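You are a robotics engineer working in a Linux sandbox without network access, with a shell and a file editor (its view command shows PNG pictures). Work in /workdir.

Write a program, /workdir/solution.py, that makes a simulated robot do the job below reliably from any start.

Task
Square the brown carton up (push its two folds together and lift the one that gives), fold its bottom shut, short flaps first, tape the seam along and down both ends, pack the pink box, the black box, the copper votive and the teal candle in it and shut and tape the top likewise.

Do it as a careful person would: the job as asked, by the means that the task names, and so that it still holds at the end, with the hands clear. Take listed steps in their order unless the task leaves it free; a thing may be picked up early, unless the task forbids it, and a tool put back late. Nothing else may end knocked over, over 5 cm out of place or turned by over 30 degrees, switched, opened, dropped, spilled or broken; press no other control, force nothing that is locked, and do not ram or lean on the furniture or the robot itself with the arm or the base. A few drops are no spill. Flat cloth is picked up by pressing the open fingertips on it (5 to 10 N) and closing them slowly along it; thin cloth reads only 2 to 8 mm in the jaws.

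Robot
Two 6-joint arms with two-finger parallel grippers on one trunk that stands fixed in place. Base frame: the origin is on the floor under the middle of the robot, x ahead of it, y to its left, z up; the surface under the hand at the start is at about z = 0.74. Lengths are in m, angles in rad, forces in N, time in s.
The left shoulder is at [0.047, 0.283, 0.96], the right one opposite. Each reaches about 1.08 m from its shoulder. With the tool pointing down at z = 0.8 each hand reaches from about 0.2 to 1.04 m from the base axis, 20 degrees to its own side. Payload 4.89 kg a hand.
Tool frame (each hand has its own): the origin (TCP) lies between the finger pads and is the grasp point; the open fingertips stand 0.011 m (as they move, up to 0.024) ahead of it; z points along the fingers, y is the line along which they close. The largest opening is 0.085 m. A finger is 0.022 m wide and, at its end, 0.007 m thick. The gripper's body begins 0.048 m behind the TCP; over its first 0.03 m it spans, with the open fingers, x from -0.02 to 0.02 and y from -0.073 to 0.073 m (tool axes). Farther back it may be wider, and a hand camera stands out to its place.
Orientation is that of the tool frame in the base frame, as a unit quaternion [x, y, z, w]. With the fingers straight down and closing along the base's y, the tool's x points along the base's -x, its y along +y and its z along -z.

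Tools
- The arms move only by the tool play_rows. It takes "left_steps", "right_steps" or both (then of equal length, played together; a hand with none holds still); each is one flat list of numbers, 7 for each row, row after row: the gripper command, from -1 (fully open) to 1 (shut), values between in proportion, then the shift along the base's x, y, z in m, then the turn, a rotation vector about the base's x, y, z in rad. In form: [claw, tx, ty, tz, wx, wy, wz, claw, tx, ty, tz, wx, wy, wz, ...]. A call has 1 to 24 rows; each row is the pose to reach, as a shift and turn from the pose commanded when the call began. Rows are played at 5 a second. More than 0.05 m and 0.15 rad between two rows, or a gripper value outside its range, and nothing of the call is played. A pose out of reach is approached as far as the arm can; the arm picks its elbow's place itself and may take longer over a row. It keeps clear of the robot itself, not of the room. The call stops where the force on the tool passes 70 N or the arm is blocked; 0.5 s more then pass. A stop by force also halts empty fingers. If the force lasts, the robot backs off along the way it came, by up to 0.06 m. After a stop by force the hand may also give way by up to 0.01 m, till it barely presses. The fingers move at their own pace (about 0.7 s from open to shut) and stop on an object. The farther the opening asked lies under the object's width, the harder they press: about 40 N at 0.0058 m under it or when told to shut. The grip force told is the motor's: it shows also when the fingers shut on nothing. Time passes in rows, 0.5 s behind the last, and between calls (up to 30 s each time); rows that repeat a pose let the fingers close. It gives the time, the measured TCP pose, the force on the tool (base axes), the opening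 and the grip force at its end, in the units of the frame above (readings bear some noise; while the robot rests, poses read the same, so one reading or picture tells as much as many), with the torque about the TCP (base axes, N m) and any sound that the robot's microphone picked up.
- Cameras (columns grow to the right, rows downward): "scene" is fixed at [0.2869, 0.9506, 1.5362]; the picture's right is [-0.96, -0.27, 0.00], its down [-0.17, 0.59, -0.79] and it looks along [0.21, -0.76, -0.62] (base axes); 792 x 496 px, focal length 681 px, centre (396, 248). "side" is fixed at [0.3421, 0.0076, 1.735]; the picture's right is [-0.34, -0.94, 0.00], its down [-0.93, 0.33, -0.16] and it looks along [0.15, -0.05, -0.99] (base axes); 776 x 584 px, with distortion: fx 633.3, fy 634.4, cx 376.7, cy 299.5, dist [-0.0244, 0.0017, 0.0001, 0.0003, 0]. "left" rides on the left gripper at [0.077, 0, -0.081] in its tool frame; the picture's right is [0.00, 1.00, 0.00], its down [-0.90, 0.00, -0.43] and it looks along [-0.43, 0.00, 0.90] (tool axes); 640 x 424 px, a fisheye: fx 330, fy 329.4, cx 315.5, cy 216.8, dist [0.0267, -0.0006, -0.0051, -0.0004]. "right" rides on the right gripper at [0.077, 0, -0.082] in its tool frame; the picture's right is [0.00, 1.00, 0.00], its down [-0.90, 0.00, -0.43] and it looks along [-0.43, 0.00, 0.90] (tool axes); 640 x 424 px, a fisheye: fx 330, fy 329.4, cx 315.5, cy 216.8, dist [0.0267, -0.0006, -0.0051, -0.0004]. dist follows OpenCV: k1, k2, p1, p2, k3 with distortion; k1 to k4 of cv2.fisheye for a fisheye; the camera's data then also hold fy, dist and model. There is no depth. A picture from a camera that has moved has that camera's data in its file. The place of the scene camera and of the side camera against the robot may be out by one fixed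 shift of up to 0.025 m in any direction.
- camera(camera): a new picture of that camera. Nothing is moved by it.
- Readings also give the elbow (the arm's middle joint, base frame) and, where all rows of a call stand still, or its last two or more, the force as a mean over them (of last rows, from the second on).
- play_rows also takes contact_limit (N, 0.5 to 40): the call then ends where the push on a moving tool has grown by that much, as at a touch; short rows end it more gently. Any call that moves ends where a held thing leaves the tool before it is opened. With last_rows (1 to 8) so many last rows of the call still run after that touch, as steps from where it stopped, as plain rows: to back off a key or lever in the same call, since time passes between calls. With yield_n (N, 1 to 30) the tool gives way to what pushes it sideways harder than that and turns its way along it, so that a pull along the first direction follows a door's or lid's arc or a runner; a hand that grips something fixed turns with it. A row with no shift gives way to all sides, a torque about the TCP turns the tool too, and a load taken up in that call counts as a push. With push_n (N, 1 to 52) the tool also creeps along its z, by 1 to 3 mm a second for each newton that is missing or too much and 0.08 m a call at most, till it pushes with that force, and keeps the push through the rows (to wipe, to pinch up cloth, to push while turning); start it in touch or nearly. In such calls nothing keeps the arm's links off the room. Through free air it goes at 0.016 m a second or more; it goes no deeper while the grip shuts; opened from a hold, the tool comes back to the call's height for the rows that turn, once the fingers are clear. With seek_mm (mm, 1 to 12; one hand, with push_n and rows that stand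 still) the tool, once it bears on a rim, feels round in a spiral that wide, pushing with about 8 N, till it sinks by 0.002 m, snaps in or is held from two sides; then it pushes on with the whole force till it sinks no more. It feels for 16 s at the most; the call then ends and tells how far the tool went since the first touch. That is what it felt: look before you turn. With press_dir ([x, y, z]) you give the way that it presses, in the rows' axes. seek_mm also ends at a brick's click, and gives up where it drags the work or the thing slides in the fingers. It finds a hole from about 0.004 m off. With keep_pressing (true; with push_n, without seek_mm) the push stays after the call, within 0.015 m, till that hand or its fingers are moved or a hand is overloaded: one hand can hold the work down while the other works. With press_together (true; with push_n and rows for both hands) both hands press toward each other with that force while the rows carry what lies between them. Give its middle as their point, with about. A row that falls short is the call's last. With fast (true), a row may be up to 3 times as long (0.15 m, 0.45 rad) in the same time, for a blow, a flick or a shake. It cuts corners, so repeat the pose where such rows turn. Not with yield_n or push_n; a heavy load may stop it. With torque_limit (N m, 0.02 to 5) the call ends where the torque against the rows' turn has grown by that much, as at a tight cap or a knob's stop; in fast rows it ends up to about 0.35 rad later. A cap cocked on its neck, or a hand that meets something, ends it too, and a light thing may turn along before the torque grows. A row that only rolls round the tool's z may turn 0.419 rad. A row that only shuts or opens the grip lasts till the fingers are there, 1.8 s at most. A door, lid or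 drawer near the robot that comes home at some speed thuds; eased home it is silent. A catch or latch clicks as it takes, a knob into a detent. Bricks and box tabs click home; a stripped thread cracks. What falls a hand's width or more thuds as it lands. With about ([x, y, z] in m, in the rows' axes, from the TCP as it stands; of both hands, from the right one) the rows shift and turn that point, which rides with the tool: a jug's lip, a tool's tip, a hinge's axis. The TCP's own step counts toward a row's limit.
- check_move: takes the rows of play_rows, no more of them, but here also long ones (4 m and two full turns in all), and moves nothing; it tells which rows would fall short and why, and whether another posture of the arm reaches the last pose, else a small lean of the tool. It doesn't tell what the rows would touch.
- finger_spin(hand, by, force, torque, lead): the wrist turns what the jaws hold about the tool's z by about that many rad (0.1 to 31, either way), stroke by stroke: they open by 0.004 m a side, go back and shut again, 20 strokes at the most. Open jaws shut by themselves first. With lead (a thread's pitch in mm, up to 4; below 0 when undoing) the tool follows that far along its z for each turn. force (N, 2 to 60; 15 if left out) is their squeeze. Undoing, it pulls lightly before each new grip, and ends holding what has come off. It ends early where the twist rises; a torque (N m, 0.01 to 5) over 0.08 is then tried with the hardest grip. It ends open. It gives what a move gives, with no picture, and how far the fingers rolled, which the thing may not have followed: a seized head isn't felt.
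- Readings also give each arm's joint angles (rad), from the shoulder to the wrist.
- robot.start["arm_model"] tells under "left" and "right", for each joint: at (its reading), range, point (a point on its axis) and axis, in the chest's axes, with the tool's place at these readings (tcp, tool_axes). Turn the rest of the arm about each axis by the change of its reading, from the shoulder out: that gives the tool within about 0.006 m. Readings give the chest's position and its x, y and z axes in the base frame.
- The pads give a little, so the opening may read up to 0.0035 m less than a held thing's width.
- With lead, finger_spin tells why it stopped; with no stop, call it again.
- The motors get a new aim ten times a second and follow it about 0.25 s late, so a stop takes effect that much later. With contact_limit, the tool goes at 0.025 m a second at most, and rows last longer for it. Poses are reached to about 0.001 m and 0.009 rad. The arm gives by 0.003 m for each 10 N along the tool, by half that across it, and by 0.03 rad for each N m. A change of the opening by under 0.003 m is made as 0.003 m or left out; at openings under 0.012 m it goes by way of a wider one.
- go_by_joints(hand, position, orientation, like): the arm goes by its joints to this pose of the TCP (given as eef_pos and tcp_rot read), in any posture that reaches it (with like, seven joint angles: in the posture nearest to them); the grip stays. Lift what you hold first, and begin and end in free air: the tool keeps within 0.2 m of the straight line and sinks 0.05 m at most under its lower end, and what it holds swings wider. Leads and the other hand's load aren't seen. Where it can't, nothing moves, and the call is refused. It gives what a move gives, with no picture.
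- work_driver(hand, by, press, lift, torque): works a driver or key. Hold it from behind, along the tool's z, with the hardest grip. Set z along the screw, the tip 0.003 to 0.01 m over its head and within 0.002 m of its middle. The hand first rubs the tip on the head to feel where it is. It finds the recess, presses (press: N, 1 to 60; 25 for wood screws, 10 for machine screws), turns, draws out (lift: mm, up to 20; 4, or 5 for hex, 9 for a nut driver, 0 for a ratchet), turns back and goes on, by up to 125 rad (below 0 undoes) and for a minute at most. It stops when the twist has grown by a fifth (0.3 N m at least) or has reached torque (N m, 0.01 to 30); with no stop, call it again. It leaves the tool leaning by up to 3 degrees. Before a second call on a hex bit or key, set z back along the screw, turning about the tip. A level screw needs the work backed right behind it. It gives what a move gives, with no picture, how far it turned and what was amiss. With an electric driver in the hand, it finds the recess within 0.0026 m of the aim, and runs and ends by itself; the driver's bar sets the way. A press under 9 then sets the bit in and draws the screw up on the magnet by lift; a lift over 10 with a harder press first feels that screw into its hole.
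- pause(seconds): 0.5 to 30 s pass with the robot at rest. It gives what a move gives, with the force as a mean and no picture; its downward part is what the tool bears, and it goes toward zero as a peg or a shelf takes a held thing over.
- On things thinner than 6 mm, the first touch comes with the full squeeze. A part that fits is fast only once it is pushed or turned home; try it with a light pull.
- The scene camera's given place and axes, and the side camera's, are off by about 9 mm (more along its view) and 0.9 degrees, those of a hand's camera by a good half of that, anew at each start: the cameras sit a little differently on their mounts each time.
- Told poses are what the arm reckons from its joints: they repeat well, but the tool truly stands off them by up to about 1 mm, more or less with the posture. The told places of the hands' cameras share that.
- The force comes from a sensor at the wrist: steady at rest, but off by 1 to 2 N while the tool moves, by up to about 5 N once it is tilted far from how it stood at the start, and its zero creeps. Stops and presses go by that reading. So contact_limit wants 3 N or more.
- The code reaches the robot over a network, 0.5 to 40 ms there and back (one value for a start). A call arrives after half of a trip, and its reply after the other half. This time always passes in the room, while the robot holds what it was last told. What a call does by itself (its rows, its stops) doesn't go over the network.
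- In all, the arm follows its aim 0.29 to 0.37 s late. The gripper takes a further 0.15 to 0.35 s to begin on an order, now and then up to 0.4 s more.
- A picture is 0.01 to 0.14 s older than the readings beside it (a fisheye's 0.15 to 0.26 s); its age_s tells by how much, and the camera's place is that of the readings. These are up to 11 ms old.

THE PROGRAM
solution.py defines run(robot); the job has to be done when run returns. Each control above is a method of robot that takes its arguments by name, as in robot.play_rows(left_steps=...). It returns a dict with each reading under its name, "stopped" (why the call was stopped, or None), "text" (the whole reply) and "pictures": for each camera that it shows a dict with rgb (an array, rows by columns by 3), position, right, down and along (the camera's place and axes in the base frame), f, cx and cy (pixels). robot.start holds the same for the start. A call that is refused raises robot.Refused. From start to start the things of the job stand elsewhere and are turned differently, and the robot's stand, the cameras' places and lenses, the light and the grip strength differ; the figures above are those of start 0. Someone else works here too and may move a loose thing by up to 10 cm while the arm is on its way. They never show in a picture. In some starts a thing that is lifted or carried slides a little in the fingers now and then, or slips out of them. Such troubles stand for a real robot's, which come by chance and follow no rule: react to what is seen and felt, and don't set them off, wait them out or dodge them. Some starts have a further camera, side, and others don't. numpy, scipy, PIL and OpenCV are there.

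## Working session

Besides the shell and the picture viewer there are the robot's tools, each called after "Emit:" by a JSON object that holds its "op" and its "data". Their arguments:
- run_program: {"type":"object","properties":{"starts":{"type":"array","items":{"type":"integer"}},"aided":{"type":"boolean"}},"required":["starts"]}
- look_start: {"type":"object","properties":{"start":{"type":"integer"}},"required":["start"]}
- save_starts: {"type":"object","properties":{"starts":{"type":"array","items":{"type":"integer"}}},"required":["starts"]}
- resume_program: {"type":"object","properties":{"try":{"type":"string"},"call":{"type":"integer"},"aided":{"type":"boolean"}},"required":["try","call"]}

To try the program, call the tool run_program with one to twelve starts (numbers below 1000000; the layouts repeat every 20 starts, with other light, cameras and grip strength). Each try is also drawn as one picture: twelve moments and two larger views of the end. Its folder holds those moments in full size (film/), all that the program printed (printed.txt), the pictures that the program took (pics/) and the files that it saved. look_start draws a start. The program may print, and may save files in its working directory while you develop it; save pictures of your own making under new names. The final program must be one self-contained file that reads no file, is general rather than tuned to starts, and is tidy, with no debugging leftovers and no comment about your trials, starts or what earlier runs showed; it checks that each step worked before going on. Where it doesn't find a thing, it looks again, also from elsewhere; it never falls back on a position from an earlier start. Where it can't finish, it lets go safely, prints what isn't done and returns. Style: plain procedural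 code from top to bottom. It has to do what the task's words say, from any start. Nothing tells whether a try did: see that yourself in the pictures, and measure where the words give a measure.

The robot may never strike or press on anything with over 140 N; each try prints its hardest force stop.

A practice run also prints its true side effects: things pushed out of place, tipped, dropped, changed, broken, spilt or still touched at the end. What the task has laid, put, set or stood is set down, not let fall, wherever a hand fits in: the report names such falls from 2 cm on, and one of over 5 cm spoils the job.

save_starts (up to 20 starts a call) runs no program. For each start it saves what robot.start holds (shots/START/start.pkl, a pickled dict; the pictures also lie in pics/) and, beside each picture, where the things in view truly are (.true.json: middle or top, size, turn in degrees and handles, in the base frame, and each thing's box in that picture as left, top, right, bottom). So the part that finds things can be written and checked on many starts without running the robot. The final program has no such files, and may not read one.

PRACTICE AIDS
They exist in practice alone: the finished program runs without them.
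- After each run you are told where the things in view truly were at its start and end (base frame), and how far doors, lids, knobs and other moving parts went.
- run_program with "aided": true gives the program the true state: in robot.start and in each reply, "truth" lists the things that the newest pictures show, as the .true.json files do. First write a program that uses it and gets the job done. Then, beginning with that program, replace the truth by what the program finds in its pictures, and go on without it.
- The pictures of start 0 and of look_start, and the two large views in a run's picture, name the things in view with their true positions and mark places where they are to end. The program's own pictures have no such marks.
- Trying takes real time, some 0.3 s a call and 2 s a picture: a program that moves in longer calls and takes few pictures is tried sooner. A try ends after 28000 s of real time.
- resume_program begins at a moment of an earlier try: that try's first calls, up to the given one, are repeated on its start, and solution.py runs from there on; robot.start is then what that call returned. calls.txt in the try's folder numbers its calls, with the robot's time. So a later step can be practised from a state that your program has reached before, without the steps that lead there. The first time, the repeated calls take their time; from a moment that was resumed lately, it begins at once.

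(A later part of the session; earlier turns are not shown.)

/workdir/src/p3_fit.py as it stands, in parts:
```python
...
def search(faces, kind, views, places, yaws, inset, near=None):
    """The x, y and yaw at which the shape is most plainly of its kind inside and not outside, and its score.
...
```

```bash
cd /workdir && cat e_y.py e_walls.py rect4.py; grep -n "WALL\|pic " runs/048_start102/log.txt; tail -20 runs/048_start102/log.txt
```

```text
def walls(hinge, ends=(-1, 1), hand='right'):
    F = W['things']['carton']
    for e in ends:
        best = None
        for back, aside, high in itertools.product((0.1, 0.13, 0.07), (0, -0.05, 0.05, -0.1, 0.1), (0.08, 0.12, 0.16, 0.2)):
            eye, tg = apply(F, (e * (LONG + back), aside, hinge + high)), apply(F, (e * LONG, 0, hinge - 0.03))
            for turn_ in (0, 60, -60):
                T = viewpoint(hand, eye, tg, turn(Z, turn_)[:3, :3] @ unit((tg - eye) * (1, 1, 0)))
                q = {h: solve_joints(h, T if h == hand else W['aim'][h]) for h in HANDS}
                fr = room(q, obstacles(), dict.fromkeys(HANDS, WIDE), only=hand)
                c = (high + 0.03) / back + 5 * abs(aside) + abs(turn_) / 200
                if fr > 0.025 and (best is None or c < best[0]):
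                    best = c, T
        if best:
            travel(**{hand: best[1]}, **{hand + '_gap': WIDE})
            trace('WALL', e, hinge, len(DEV['pics']))
            look(hand)


def exp4():
    hinge = BOTTOM_UP
    frame = W['things']['carton']
    ahead = frame[:3, 0]
    fetch_gun()
    bear('right', -Z, 12, W['tare'])
    true_gun(hinge)
    side = [0]

    def roll(*points, step=0.006):
        must(move(left=[frame @ shift(0, side[0], 0) @ taping_pose(hinge, *point) for point in points], step=step, hold=2), 'taping')

    travel(left=frame @ taping_pose(hinge, -0.145, 0.01, 15))
    roll((-0.135, -0.047, 15), step=0.015)
    tare = force('left')
    roll((-0.119, -0.047, 15))
    near = -0.119 + bear('left', ahead, 5.8, tare, 0.016, 800)
    roll((near, 0.004, 15), (near - 0.002, 0.012, 12), (near + 0.002, 0.019, 6), (near + 0.012, 0.019, 0), (near + 0.013, 0.013, 0))
    top = 0.013 - bear('left', -Z, 8, tare, 0.014)
    for x, pitch in ((-0.07, -3), (-0.04, -5), (0.02, -5), (0.06, -20), (0.075, -35), (0.09, -50)):
        roll((x, top, pitch), step=0.008)
        if x == -0.04 and W['grip']['right'] > 0:
            hold_beside_seam(hinge)
        top -= bear('left', -Z, 7.5, tare, 0.004, 2500 + 28 * pitch)
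    tare[:2] = force('left')[:2]
    for far, nxt in ((0.1205, 0.054), (0.117, -0.05), (0.113, 0)):
        trace('FAR', far)
        roll((0.121, top, -50), (0.122, top - 0.006, -50), (far, top - 0.008, -50))
        roll((far, top - 0.036, -50))
        trace('force', (force('left') - tare) @ frame[:3, :3])
        roll((far, top - 0.064, -50))
        trace('force', (force('left') - tare) @ frame[:3, :3])
        W['heard'] = []
        for pitch in (-43, -39, -35, -31):
            roll((far, top - 0.064, pitch))
            if heard('snap'):
                break
        trace('pitch', pitch)
        roll((far + 0.02, top - 0.064, pitch), (far + 0.02, top + 0.03, -50), step=0.012)
        if nxt:
            side[0] = nxt
            roll((0.08, top + 0.02, -50), step=0.012)
            roll((0.08, top, -50), (0.09, top, -50))
    withdraw('right')
    return_gun()
    travel(left=AWAY)
    walls(hinge)
    raise SystemExit


STEPS[4] = ('exp', exp4)


def walls(hinge, ends=(-1, 1), hand='right'):
    F = W['things']['carton']
    for e in ends:
        best = None
        for back, aside, high in itertools.product((0.1, 0.13, 0.07), (0, -0.05, 0.05, -0.1, 0.1), (0.08, 0.12, 0.16, 0.2)):
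            eye, tg = apply(F, (e * (LONG + back), aside, hinge + high)), apply(F, (e * LONG, 0, hinge - 0.03))
            for turn_ in (0, 60, -60):
                T = viewpoint(hand, eye, tg, turn(Z, turn_)[:3, :3] @ unit((tg - eye) * (1, 1, 0)))
                q = {h: solve_joints(h, T if h == hand else W['aim'][h]) for h in HANDS}
                fr = room(q, obstacles(), dict.fromkeys(HANDS, WIDE), only=hand)
                c = (high + 0.03) / back + 5 * abs(aside) + abs(turn_) / 200
                if fr > 0.025 and (best is None or c < best[0]):
                    best = c, T
        if best:
            travel(**{hand: best[1]}, **{hand + '_gap': WIDE})
            trace('WALL', e, hinge, len(DEV['pics']))
            look(hand)
exec(open('/workdir/dev.py').read())
ims=[]
for a in sys.argv[1:]:
    d,i,k,side,H=a.split(':'); H=float(H); side=int(side); v=run_views(d,[int(i)])[0]; T=pickle.load(open(glob.glob('runs/'+d)[0]+'/state.pkl','rb'))[int(k)]['things']['carton']
    y,z=np.meshgrid(np.linspace(.1,-.1,401),np.linspace(H+.025,H-.13,311))
    uv=project(v,apply(T,np.stack([np.full_like(y,side*(LONG+.0018)),y,z],-1)))
    im=cv2.remap(v['raw'],uv.astype(np.float32),None,cv2.INTER_CUBIC); im=np.clip(im*1.5,0,255).astype(np.uint8)
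    for k in range(0,16): cv2.line(im,(0,k*20+10),(14,k*20+10),(255,255,255),1)
    ims.append(im)
show(ims,cols=4,w=401)
4: 195.6   pic 0 left
85: 343.7 WALL -1 0.182 1
86: 343.7   pic 1 right
89: 351.0 WALL 1 0.182 2
90: 351.0   pic 2 right
99: 351.0   pic 3 scene
100: 351.0   pic 4 scene
 336.0    . l[422, 433, 771] F[-0.1, -1.1, 0.0] o60 r[504, -50, 1027] F[0.7, -4.8, 2.0] o0 
 337.4    . l[411, 432, 870] F[0.0, -1.0, 0.0] o60 r[504, -50, 1027] F[0.7, -4.7, 2.2] o0 
 340.5    . l[500, 550, 1220] F[0.2, -0.7, -0.1] o60 r[504, -50, 1027] F[0.9, -4.8, 2.5] o0 
 343.7    . l[500, 550, 1220] F[-0.1, -0.7, -0.2] o60 r[375, -1, 963] F[2.0, -2.0, 1.2] o85 
 343.7 WALL -1 0.182 1
 343.7   pic 1 right
 347.7    . l[500, 550, 1220] F[-0.1, -0.9, 0.0] o60 r[582, -48, 1199] F[0.4, -0.9, 1.8] o85 
 351.0    . l[500, 550, 1220] F[0.4, -0.9, 0.2] o60 r[635, 95, 963] F[0.9, -0.2, 2.2] o85 
 351.0 WALL 1 0.182 2
 351.0   pic 2 right
 351.0 Traceback (most recent call last):
  File "solution.py", line 1958, in run
    step()
    ~~~~^^
  File "solution.py", line 2037, in exp4
    raise SystemExit
SystemExit

 351.0   pic 3 scene
 351.0   pic 4 scene
```

```bash
cd /workdir && python3 rect4.py 048_start102:1:4:-1:0.182 048_start102:2:4:1:0.182; ls v; cat src/x_dev.py | head -90
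```

```text
a.png
all_scene.png
b.png
l00.png
l01.png
l02.png
l03.png
l04.png
l05.png
l06.png
l07.png
l08.png
l09.png
l10.png
l11.png
l12.png
l13.png
l14.png
l15.png
l16.png
l17.png
l18.png
l19.png
o1.txt
o2.txt
scene.png
side.png
world0.pkl
world1.pkl
world10.pkl
world11.pkl
world12.pkl
world13.pkl
world14.pkl
world15.pkl
world16.pkl
world17.pkl
world18.pkl
world19.pkl
world2.pkl
world3.pkl
world4.pkl
world5.pkl
world6.pkl
world7.pkl
world8.pkl
world9.pkl

import pickle, copy, traceback, time as _time
DEV = dict(log=open('log.txt', 'w'), pics=[], states={}, truth={})
np.set_printoptions(suppress=True, precision=3, linewidth=200)


def trace(*a):
    def f(x):
        if np.shape(x) == (4, 4):
            return '(%.3f %.3f %.3f | %.1f)' % (*x[:3, 3], heading(x))
        return np.round(x * 1.0, 3) if isinstance(x, (float, np.ndarray, np.floating)) else x
    print('%6.1f' % W['reply']['time'], *[f(x) for x in a], file=DEV['log'], flush=True)


def snapshot(name):
    DEV['states'][name] = copy.deepcopy({k: v for k, v in W.items() if k != 'robot'})
    pickle.dump(DEV['states'], open('state.pkl', 'wb'))


class Proxy:
    def __init__(self, robot):
        self.r, self.start, self.Refused = robot, robot.start, robot.Refused

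    def __getattr__(self, name):
        def call(**k):
            r = getattr(self.r, name)(**k)
            if name == 'camera':
                p = r['pictures'][k['camera']]
                t = r.get('truth') or []
                t = {x['name']: x for x in (t['things'] if isinstance(t, dict) else t)}
                DEV['truth'].update(t)
                DEV['pics'].append(dict({a: b for a, b in p.items() if a != 'rgb'}, hand=k['camera'], at=dict(W['at']), truth=t, t=W['reply']['time'],
                                        reply=W['reply'], askew=W['askew'], things=dict(W['things']), blocks=dict(W['blocks'])))
                pickle.dump(DEV['pics'], open('views.pkl', 'wb'))
                c = t.get('brown carton')
                g = t.get('red tape gun')
                if g and 'left' in W['load'] and len(W['load']) == 1:
                    G = inv(W['at']['left'] @ inv(gun_grip(GUN_LEAN)))
                    m = apply(G, g['centre']) - 0.029 * Z
                    d = m + 0.029 * Z - apply(G, g['handles'][0])
                    trace('gun off', (m * 1000).round(), 'twist %.1f lean %.1f' % (np.degrees(np.arctan2(d[2], d[0])), np.degrees(np.arctan2(d[1], d[0])) - 10.8), W['reply']['left_ft_torque'])
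                if c:
                    trace('  pic', len(DEV['pics']) - 1, k['camera'], 'TRUE', c['centre'], c.get('yaw'), c.get('tilt'),
                          ' '.join('%s=%d' % (''.join(w[0] for w in n.split()[2:]), x['now']) for n, x in sorted(t.items()) if 'now' in x and 'carton' in n))
                else:
                    trace('  pic', len(DEV['pics']) - 1, k['camera'])
            else:
                extra = ' | '.join(l for l in r['text'].split('\n') if not l.startswith(('left_', 'right_', 'time', 'chest', 'left joints', 'right joints')))
                print('%6.1f' % r['time'], '   .', *['%s%s F%s o%.0f' % (h[0], np.round(vec(r[h + '_eef_pos']) * 1000).astype(int).tolist(), r[h + '_contact_force'], r[h + '_opening'] * 1000) + ('g%.0f' % r[h + '_finger_force'] if r[h + '_finger_force'] > 2 and r[h + '_opening'] > .001 else '')
                                                 for h in HANDS], extra[:230], file=DEV['log'], flush=True)
                if DEV.get('spy'):
                    note(r)
                    self.camera(camera='scene')
            return r
        return call


def run(robot):
    if not STATE:
        start_up(Proxy(robot))
    else:
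        W['robot'] = Proxy(robot)
        W.update(pickle.loads(__import__('zlib').decompress(__import__('base64').b64decode(STATE))))
    for i, (what, step) in list(enumerate(STEPS))[FIRST:LAST]:
        snapshot(i)
        DEV['spy'] = i in SPY
        trace('=====', i, what)
        try:
            step()
        except (Exception, SystemExit) as why:
            print('FAILED', i, what, repr(why)[:200], 't=%.0f' % W['reply']['time'])
            trace(traceback.format_exc())
            W['robot'].camera(camera='scene')
            isinstance(why, SystemExit) or let_go()
            break
    else:
        snapshot(i + 1)
        print('done', i, 't=%.0f' % W['reply']['time'])
    W['robot'].camera(camera='scene')
```

View /workdir/v/a.png

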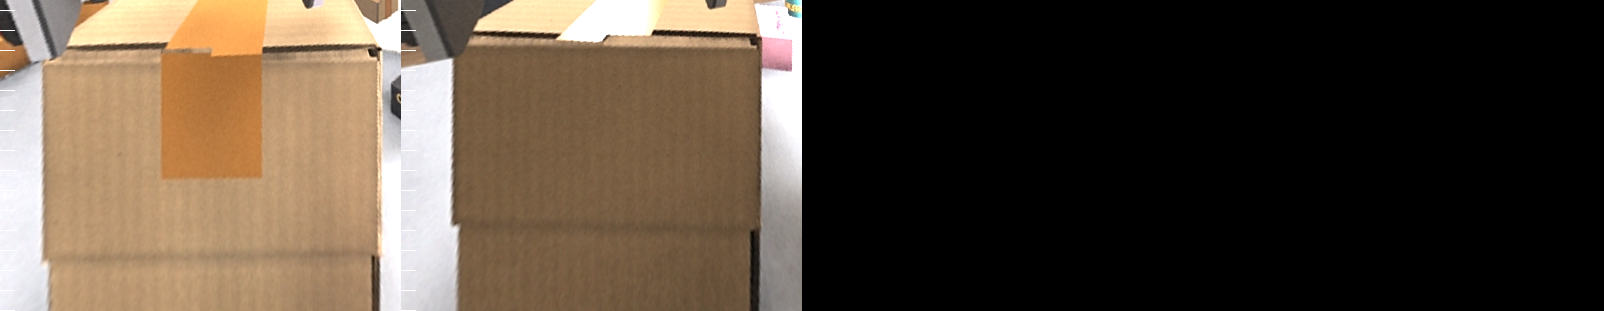

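```bash
cd /workdir && for s in 103 104 106; do echo == $s; ./lg 047_start$s 9 9 | grep -v "^ *[0-9.]* *$" | awk '/truing|gun slant/ || /heard/ || /near, top/ || /FAIL/' | head -40; done
```

```text
== 103
 711.0 gun slant 25
 750.7 heard: rip
 756.5 l[377,-70,1048] F-4,1,-8 o22g30 heard: rip
 759.6 tape heard 1 0 True
 760.9 l[415,-57,1051] F-4,1,-1 o22g29 r[606,3,865] F0,-1,11 o61 heard: rip
 764.4 l[453,-45,1052] F-5,1,3 o22g29 heard: rip
 767.7 l[489,-34,1053] F-5,2,1 o22g29 heard: rip
 767.7 tape heard 3 0 True
 776.4 l[546,-16,1053] F-4,2,0 o22g30 heard: rip,rip
 779.9 l[633,12,1050] F-4,1,-2 o22g30 heard: rip,rip
 786.5 l[694,30,1033] F-3,1,-3 o22g29 heard: rip
 791.9 l[749,47,1004] F-4,1,-4 o22g29 heard: rip
 795.0 tape heard 6 0 True
 797.6 l[774,55,992] F-1,2,-7 o22g30 heard: rip
 805.7 l[763,53,935] F3,3,-7 o23g30 heard: rip,snap,rip
 805.7 tape heard 3 1 False
 807.8 l[745,48,954] F11,6,0 o23g29 r[540,-100,865] F-2,-1,16 o0 heard: snap
 834.5 gun slant 25
 873.1 l[355,-78,980] F-7,0,-8 o22g30 heard: rip
 878.9 l[379,-70,1048] F-4,2,-7 o22g29 heard: rip
 882.0 tape heard 1 0 True
 883.3 l[417,-57,1051] F-4,1,-1 o22g30 heard: rip
 889.1 l[453,-45,1052] F-5,2,1 o22g30 heard: rip
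 892.5 l[488,-34,1053] F-5,2,-3 o22g29 heard: rip
 897.7 l[545,-15,1053] F-4,2,0 o22g29 heard: rip,rip
 901.1 l[632,13,1050] F-4,2,-1 o22g29 heard: rip,rip
 905.3 l[692,33,1034] F-3,2,-2 o22g29 heard: rip
 910.7 l[747,51,1005] F-3,1,-5 o22g30 heard: rip
 914.0 tape heard 9 0 True
 915.3 l[772,60,995] F0,3,-6 o22g30 heard: rip
 920.9 l[766,58,938] F1,4,-8 o23g30 heard: rip,snap,rip
 920.9 tape heard 3 1 False
 922.9 l[747,52,955] F6,5,-4 o23g30 heard: snap
 948.1 gun slant 25
 994.1 l[352,-78,977] F-8,1,-8 o22g30 heard: rip
 999.9 l[371,-72,1045] F-4,2,-8 o22g30 heard: rip,rip
1003.2 tape heard 2 0 True
1004.4 l[414,-58,1052] F-5,1,0 o22g29 heard: rip
1006.7 l[454,-44,1053] F-4,2,0 o22g30 heard: rip
1008.8 l[488,-33,1054] F-5,2,0 o22g29 heard: rip
== 104
 570.7 gun slant 5
 606.9 l[250,-56,978] F-6,0,0 o22g32 heard: rip
 608.1 l[250,-55,984] F-5,0,0 o22g33 heard: snap,rip
 611.4 l[267,-51,1045] F-2,1,1 o22g33 heard: rip
 614.6 l[310,-38,1056] F-2,1,12 o22g33 heard: rip
 614.6 tape heard 2 0 True
 618.0 l[351,-26,1057] F-2,1,8 o22g33 heard: rip
 620.0 l[388,-16,1058] F-2,1,8 o22g33 heard: rip
 620.0 tape heard 2 0 True
 628.4 l[445,1,1058] F-2,1,8 o22g34 heard: rip
 631.8 l[533,26,1055] F-2,1,8 o22g32 heard: rip,rip
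 634.6 l[594,43,1038] F-2,2,4 o22g32 heard: rip
 639.9 l[650,59,1007] F-1,1,5 o22g33 heard: rip
 641.1 l[650,58,1006] F0,2,8 o22g33 heard: rip
 642.9 l[668,63,1005] F-2,1,7 o22g33 heard: rip
 645.3 tape heard 7 0 True
 646.5 l[676,66,997] F3,2,0 o22g32 heard: rip
 651.9 l[671,66,940] F4,3,0 o22g33 heard: rip,snap,rip
 651.9 tape heard 3 1 False
 653.9 l[652,61,957] F9,4,2 o22g34 heard: snap
 676.0 gun slant 5
 713.8 l[247,-59,975] F-6,0,1 o22g32 heard: rip
 716.2 l[248,-58,983] F-5,0,0 o22g32 heard: snap,rip
 719.5 l[266,-53,1045] F-2,1,0 o22g32 heard: rip
 722.7 l[308,-40,1056] F-2,0,13 o22g32 heard: rip
 722.7 tape heard 2 0 True
 726.1 l[351,-27,1058] F-2,0,9 o22g32 heard: rip
 728.1 l[386,-16,1059] F-2,0,11 o22g32 heard: rip
 734.3 l[443,1,1059] F-3,2,9 o22g32 r[438,-83,865] F-1,0,19 o0 heard: rip
 742.6 l[531,27,1056] F-2,1,6 o22g32 heard: rip,rip
 747.8 l[593,46,1039] F-2,1,3 o22g32 heard: rip
 755.4 l[648,62,1009] F-1,1,3 o22g32 heard: rip
 758.4 l[666,67,1006] F-2,2,7 o22g32 heard: rip
 762.1 tape heard 8 0 True
 763.3 l[676,72,999] F4,3,1 o22g32 heard: rip
 769.9 l[671,70,941] F4,3,0 o22g34 heard: rip,snap,rip
 769.9 tape heard 3 1 False
 771.9 l[651,64,958] F7,4,2 o22g33 heard: snap
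 794.3 gun slant 5
 830.0 heard: rip
== 106
 674.8 gun slant 10
 711.7 l[220,-52,976] F-5,-1,-4 o22g29 heard: rip
 718.1 l[230,-51,988] F-7,-1,-5 o23g30 heard: snap,rip
 721.4 l[251,-47,1048] F-5,-2,-1 o22g29 heard: rip,rip
 724.5 tape heard 2 0 True
 730.4 l[328,-38,1058] F-3,0,7 o22g29 heard: rip
 733.8 l[366,-33,1058] F-3,-1,4 o22g29 heard: rip
 733.8 tape heard 2 0 True
 742.5 l[424,-25,1058] F-3,-1,4 o22g29 heard: rip
 746.0 l[515,-14,1055] F-2,-1,2 o22g29 heard: rip,rip
 750.2 l[578,-6,1038] F-2,0,-1 o22g29 heard: rip
 759.0 l[662,5,1006] F-1,0,4 o22g29 heard: rip
 760.6 tape heard 5 0 True
 764.4 l[667,6,1000] F1,0,-2 o22g29 heard: rip
 771.4 l[662,5,942] F3,0,-2 o22g30 heard: rip,snap,rip
 771.4 tape heard 3 1 False
 773.4 l[640,3,958] F4,0,-3 o23g30 heard: snap
 800.4 gun slant 10
 845.5 l[225,-52,979] F-7,-2,-5 o22g30 heard: rip
 849.3 l[227,-52,985] F-6,-1,-6 o22g30 heard: snap,rip
 852.6 l[250,-48,1048] F-2,0,-4 o22g29 heard: rip
 855.7 l[289,-43,1055] F-3,-2,6 o22g29 heard: rip
 855.7 tape heard 2 0 True
 865.5 l[328,-38,1056] F-3,-1,6 o22g29 heard: rip
 873.9 l[364,-33,1057] F-3,0,3 o22g29 heard: rip
 876.6 l[424,-24,1057] F-3,-1,7 o22g30 heard: rip
 885.2 l[514,-13,1054] F-3,-1,3 o22g29 heard: rip,rip
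 888.1 l[578,-4,1038] F-3,-1,-1 o22g30 heard: rip
 893.6 l[635,3,1008] F-3,0,0 o22g30 heard: rip
 894.9 l[636,3,1007] F-1,0,4 o22g29 heard: rip
 898.0 tape heard 8 0 True
 903.7 l[663,7,942] F2,0,-3 o22g30 heard: rip,snap,rip
 903.7 tape heard 2 1 False
 905.8 l[641,5,957] F3,0,-4 o22g30 heard: snap
 933.6 gun slant 10
 976.4 l[226,-52,980] F-7,-1,-5 o22g29 heard: rip
 977.7 l[228,-51,981] F-8,-2,-4 o22g30 heard: snap,rip
 982.2 l[250,-48,1048] F-2,0,-5 o22g30 heard: rip
 985.3 l[290,-43,1055] F-3,-2,7 o22g29 heard: rip
 985.3 tape heard 2 0 True
```

```bash
cd /workdir && ./lg 047_start110 4 4 | sed -n 1,110p | cut -c1-130; grep -n "BOTTOM_UP\|UPRIGHT" src/p3_fit.py | head -5
```

```text
 262.8 ===== 4 tape its bottom
 262.8 gun slant 10
 267.4 l[381,519,878] F1,1,1 o60 r[469,15,944] F-2,-1,10 o61g2
267.4 pic 25 left [0.391,0.081,0.871] -166.0 90 bbf=90 fbf=90 ftf=2 lbf=89 lw=87 rbf=89
 267.4 gun [ 0.442 0.553 13.479] 0.86 0.704
 268.8 l[387,522,814] F0,1,1 o60 
 271.3 l[395,524,769] F0,0,1 o60 
 273.4 l[395,523,769] F0,0,1 o22g4 
 275.9 l[395,523,838] F0,1,-2 o22g5 
 277.8 
 279.9 l[395,524,938] F0,1,-3 o22g26 
 281.2 
 285.7 l[358,175,1088] F-1,0,-2 o22g26 r[469,15,944] F-3,-2,12 o62g3
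 288.4 l[375,106,1088] F-1,2,-2 o22g26 
 289.6 l[368,130,1147] F-1,0,-2 o22g26 
 294.7 l[189,-59,1110] F-1,0,-1 o22g26 
 296.8 l[200,-55,1042] F-1,0,-1 o22g26 
 298.6 l[214,-52,1052] F-4,-1,-2 o22g26 
 299.9 l[217,-51,1055] F-5,-1,-2 o22g26 r[470,15,944] F-1,-1,12 o62g3
 301.2 l[218,-50,1057] F-5,-2,-2 o22g26 heard: rip
 302.5 l[220,-51,1058] F-6,-1,-2 o22g27 
 303.8 l[220,-50,1063] F-5,-1,-2 o22g26 
 307.1 l[243,-44,1125] F-1,0,-1 o22g26 r[469,15,944] F-3,-2,12 o62g3 heard: rip,rip
 310.2 l[282,-34,1128] F-1,0,-2 o22g26 
 310.2 tape heard 2 0 True
 311.4 l[281,-34,1128] F-2,0,4 o22g26 
 312.7 
 314.0 l[281,-33,1128] F-2,0,8 o22g26 
 315.3 l[281,-34,1128] F-2,0,6 o22g26 
 317.4 l[319,-24,1129] F-3,0,7 o22g26 heard: rip
 318.7 
 320.0 l[320,-25,1129] F-2,1,2 o22g26 
 321.2 l[319,-24,1129] F-3,0,7 o22g26 
 322.5 
 323.8 l[320,-24,1129] F-2,0,5 o22g26 
 325.1 
 327.2 l[355,-15,1130] F-2,-1,6 o22g26 heard: rip
 327.2 tape heard 2 0 True
 328.7 r[496,-92,978] F-1,0,-1 o66
 331.2 r[404,-83,970] F1,1,1 o0
 333.3 r[404,-83,943] F-3,1,17 o0
 335.9 l[413,0,1130] F-2,0,6 o22g26 heard: rip,rip
 339.4 l[501,23,1127] F-2,-1,5 o22g26 heard: rip,rip
 340.7 l[501,23,1127] F-2,-1,8 o22g26 
 342.0 l[501,23,1127] F-2,-1,5 o22g26 
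 343.3 
 344.6 l[501,23,1127] F-2,-1,7 o22g27 
 345.9 
 347.2 l[501,23,1127] F-2,-1,6 o22g26 
 350.1 l[563,39,1111] F-2,0,2 o22g27 heard: rip
 351.3 l[564,38,1110] F-1,0,7 o22g26 
 352.6 
 353.9 l[563,38,1110] F-2,0,4 o22g26 
 355.2 l[564,38,1110] F-1,0,6 o22g26 
 358.1 l[619,53,1080] F-1,-1,4 o22g27 
 359.4 l[620,53,1079] F0,0,6 o22g25 
 361.3 l[643,59,1077] F-2,-1,-2 o22g26 heard: rip
 361.3 tape heard 6 0 True
 362.5 l[643,60,1071] F1,0,-2 o22g26 
 363.8 l[638,59,1072] F3,0,-2 o23g26 heard: rip
 365.1 l[636,58,1071] F3,0,-2 o23g26 
 366.4 l[633,57,1071] F2,1,-2 o23g27 
 367.7 l[631,56,1072] F3,0,-2 o24g27 
 370.8 l[631,57,1014] F2,0,-2 o24g27 heard: rip
 370.8 near,top,far -0.112 0.005 0.1
 370.8 tape heard 2 0 True
 372.9 l[611,53,1033] F12,4,4 o24g28 r[403,-83,943] F-6,0,19 o0
 374.6 l[600,50,1044] F10,3,4 o25g26 
 376.2 l[587,46,1055] F9,1,4 o25g27 
 378.1 l[571,41,1069] F4,1,2 o25g27 
 380.0 l[569,40,1152] F-2,0,-2 o22g26 heard: snap
 384.5 l[510,320,1228] F0,1,-1 o22g26 
 388.1 l[395,523,939] F0,1,-3 o22g27 
 391.2 l[396,523,794] F0,1,0 o22g26 r[404,-83,943] F-4,0,18 o0
 393.1 l[396,524,774] F1,0,1 o22g26 r[404,-83,944] F2,2,2 o0 @ 1 (left hand): TOUCH
 395.1 l[396,524,774] F0,0,1 o60 
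 396.6 l[389,521,872] F0,1,1 o60 
 400.3 l[345,108,1129] F0,0,0 o60 
400.3 pic 26 left [0.388,0.081,0.871] -166.0 90 bbf=90 fbf=89 lbf=89 lw=87 rbf=89
 402.9 l[442,121,1129] F-1,0,0 o60 
402.9 pic 27 left
 402.9 bottom shut [ 0.406 -0.001 14.881 2.603 90. 89.981 90. 90. ] 0.549 0.659
 402.9 gun slant 10
 407.7 l[385,520,878] F0,1,1 o60 
407.7 pic 28 left
 407.7 gun [ 0.444 0.554 13.4 ] 0.866 0.707
 409.1 l[391,523,814] F0,1,1 o60 
 411.6 l[398,524,769] F1,1,1 o60 
 413.7 l[398,524,769] F0,1,1 o22g6 
 416.2 l[397,524,837] F0,1,-2 o22g6 
 418.1 
 420.2 l[398,524,939] F0,1,-3 o22g27 
 421.5 r[404,-83,944] F0,2,6 o0
 422.8 r[404,-83,943] F-1,2,12 o0
 424.1 r[404,-83,943] F-2,1,17 o0
 425.4 r[404,-83,943] F-2,2,20 o0
 426.7 
 428.0 r[404,-83,943] F-1,2,17 o0
 429.3 
 434.1 l[354,174,1088] F-2,0,-2 o22g27 
 436.7 l[371,107,1088] F-1,2,-2 o22g26 
 438.0 l[366,130,1148] F-2,0,-2 o22g26 
 443.2 l[188,-60,1110] F-2,1,0 o22g26 
 445.2 l[197,-57,1042] F-2,0,0 o22g26 
 447.1 l[212,-53,1053] F-4,0,-2 o22g26 
 448.4 l[216,-52,1056] F-5,0,-2 o22g26 
 449.7 l[219,-51,1059] F-6,-1,-2 o22g26 r[404,-83,943] F1,2,16 o0 heard: rip
 451.0 
 452.3 l[220,-51,1066] F-6,-1,-2 o22g27 
 455.6 l[243,-45,1125] F-2,0,-1 o22g27 heard: rip
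173:LONG, SHORT, FLAP, BOTTOM_UP, UPRIGHT = 0.107, 0.082, 0.081, 0.182, 0.105
```

```bash
cd /workdir && python3 - <<'E'
import glob,re
for f in sorted(glob.glob('runs/04[57]*/log.txt')+glob.glob('runs/03[68]*/log.txt')):
    L=open(f).read().split('\n')
    for i,l in enumerate(L):
        if 'near, top, far' in l:
            # previous lines
            j=i-1
            seq=[]
            while j>0 and 'tape heard' not in L[j] and i-j<10:
                m=re.search(r'l\[(.*?)\] F\[(.*?)\] o(\d+)(g\d+)?',L[j])
                if m: seq.append('%s,%s/%s%s'%(m.group(1).split(',')[0],m.group(2).split(',')[0],m.group(3),'r' if 'rip' in L[j] else ''))
                j-=1
            g=re.search(r'o\d+g(\d+)',L[i-1])
            k=i+1;n=0
            while k<i+7 and not ('snap' in L[k] and 'heard:' in L[k]): k+=1
            print(f[5:17],l.split('far')[1],'g'+(g.group(1) if g else ''),' '.join(seq[::-1]),'cut after',k-i)
E
```

```text
036_start1/l  -0.112 0.009 0.114 g40 773,6.3/22 772,4.2/22r cut after 2
036_start1/l  -0.113 0.007 0.113 g40 770,6.4/22 769,4.3/22r cut after 2
036_start6/l  -0.114 0.012 0.118 g26 665,4.2/22 664,0.7/22r cut after 2
038_start0/l  -0.112 0.008 0.11 g40 752,10.3/22 752,6.0/22r 748,8.0/22 747,8.3/22 748,7.9/22r cut after 2
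038_start0/l  -0.112 0.005 0.113 g39 752,7.6/22 752,8.1/22 751,5.7/22r cut after 2
038_start10/  -0.115 0.011 0.113 g24 668,6.5/22 667,8.1/22 666,4.2/23r cut after 2
038_start2/l  -0.113 0.012 0.116 g40 714,3.1/22 713,0.8/22r cut after 2
038_start9/l  -0.111 0.012 0.118 g40 699,6.1/22 698,3.2/22r cut after 2
045_start102  -0.112 0.013 0.113 g36 731,3.0/22r 729,3.4/22 729,3.2/22 727,4.4/22 727,2.8/22r cut after 7
047_start103  -0.108 0.009 0.115 g29 774,-0.5/22 772,1.2/22r 772,0.1/22 cut after 2
047_start103  -0.113 0.004 0.104 g30 774,4.8/22 774,-0.7/22r 769,1.8/22 767,2.5/23 765,2.8/23 764,3.1/23 763,2.6/23r cut after 2
047_start103  -0.111 0.007 0.108 g30 772,0.1/22r 768,1.6/22 766,3.1/22 766,1.4/23r cut after 2
047_start103  -0.115 0.007 0.108 g31 772,0.0/22r 769,1.5/22 768,2.4/22 767,1.6/23r cut after 2
047_start104  -0.113 0.011 0.115 g33 676,2.7/22r 673,3.5/22 672,4.3/22 671,3.3/22r cut after 2
047_start104  -0.116 0.009 0.111 g33 676,2.8/22r 673,4.0/22 672,5.0/22 671,4.5/22r cut after 2
047_start104  -0.117 0.01 0.112 g34 676,3.7/22r 674,4.0/22 672,4.9/22 671,5.2/22 671,4.4/22r cut after 2
047_start104  -0.115 0.009 0.113 g34 676,3.3/22r 674,3.3/22 672,4.8/22 672,4.4/22r cut after 2
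047_start106  -0.114 0.013 0.114 g30 665,1.4/22 664,2.1/22r 662,2.9/22 662,1.3/22r cut after 2
047_start106  -0.11 0.01 0.115 g30 666,2.9/22 666,5.4/22 667,1.4/22r 664,3.0/22 664,2.9/22 662,3.5/22 662,2.8/22r cut after 2
047_start106  -0.112 0.011 0.116 g30 664,3.5/22 663,5.0/22 663,1.8/22r cut after 2
047_start106  -0.112 0.01 0.117 g30 665,3.3/22 664,5.4/22 665,3.4/22 664,1.9/22r cut after 2
047_start109  -0.111 0.009 0.101 g26 694,2.7/22r 691,4.0/22 690,4.0/23 687,3.4/23 685,3.7/24 683,4.1/24 682,4.5/24 681,4.5/24r cut after 6
047_start109  -0.114 0.01 0.113 g26 690,6.3/22 691,4.7/22 690,1.9/22r cut after 2
047_start109  -0.114 0.011 0.098 g26 692,1.1/22 688,2.0/22 685,2.5/22r 682,1.4/22 679,2.1/22 678,1.1/22 cut after 2
047_start110  -0.112 0.005 0.1 g27 643,0.8/22 638,3.0/23r 636,3.4/23 633,2.4/23 631,3.0/24 631,2.3/24r cut after 6
047_start110  -0.109 0.005 0.106 g27 643,1.1/22r 639,2.7/22 637,2.5/23 635,2.8/23 633,3.7/23 633,3.1/24r cut after 6
047_start110  -0.112 0.007 0.1 g27 639,1.7/22r 636,2.5/23 633,2.6/23 630,3.2/24 628,3.5/24 626,3.9/24 627,3.8/24r cut after 6
```

```bash
cd /workdir && cat t2.py; cat par; cat mk; nproc
```

```text
exec(open('dev.py').read())
for s in map(int,sys.argv[1:]):
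    truth_world(s); t=time.time(); o=str(s)
    try:
        P,moves=plan_work(); S=W['station']; k=[np.allclose(x[0],S) and x[1]==W['spread'] for x in stations()].index(True)
        fixed=obstacles('carton',*GOODS)
        r=min(least_room(S[None],l,b)[0] for l,b in((taping_legs(UPRIGHT)+taping_legs(BOTTOM_UP),obstacles('carton','gun',*GOODS)),(closing_legs(UPRIGHT,25)+closing_legs(BOTTOM_UP,0)+packing_legs()+tumble_legs(W['spread']),fixed)))
        o+=' st#%d %s %.0f | slide %s'%(k,xy(S),r*1000,xy(inv(W['things']['flat'])@P))
        for n,F in moves: o+=' %s[%.0f]%s'%(n[:4],choose_grasp(n,True)[2]*1000,xy(F)); place_thing(n,F)
        place_carton('lying',P@SQUARED); o+=' |2'
        for n,F in plan_upending(): o+=' %s[%.0f]%s'%(n[:4],choose_grasp(n,True)[2]*1000,xy(F)); place_thing(n,F)
        place_carton('splayed',S); o+=' then'
        for n in GOODS:
            o+=' %.0f'%(choose_grasp(n)[2]*1000)
            if choose_grasp(n)[2]<.002: o+='/%.0f'%(choose_grasp(n,True)[2]*1000)
            del W['blocks'][n]
    except Stuck as e: o+=' '+str(e)
    print(o,'%.1fs'%(time.time()-t))
#!/bin/bash
export OMP_NUM_THREADS=1 OPENBLAS_NUM_THREADS=1
(python3 $1 0 1 2 3 4 5 6 7 8 9 > v/o1.txt 2>&1 &  python3 $1 10 11 12 13 14 15 16 17 18 19 > v/o2.txt 2>&1; wait); cat v/o1.txt v/o2.txt
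#!/usr/bin/env python3
"""mk LAST [RUNDIR FIRST] | mk final"""
import sys,pickle,glob,subprocess,base64,zlib,re
a=sys.argv[1:]
s=''.join(open(f).read() for f in sorted(glob.glob('/workdir/src/p[0-9]*.py')))
if a[0]=='final':
    s=re.sub(r'\n *trace\(.*','',s).rstrip()+'\n'
else:
    state,first=None,0
    if len(a)>1:
        d=glob.glob('/workdir/runs/%s*'%a[1])[0]; first=int(a[2]); Wd=pickle.load(open(d+'/state.pkl','rb'))[first]
        c=[l.split() for l in open(d+'/calls.txt')]; c=[x for x in c if float(x[1])<=Wd['reply']['time']+.051 and x[3]!='camera'][-1]
        print('resume',d.split('/')[-1],'call',c); state=base64.b64encode(zlib.compress(pickle.dumps(Wd)))
    s+='\nSTATE, FIRST, LAST, SPY = %r, %d, %d, [%s]\n'%(state,first,int(a[0])+1,__import__('os').environ.get('SPY',''))+open('/workdir/src/x_dev.py').read()+(open('/workdir/'+__import__('os').environ['EXP']).read() if 'EXP' in __import__('os').environ else '')
open('/workdir/solution.py','w').write(s); compile(s,'solution.py','exec'); subprocess.run('date')
2
```

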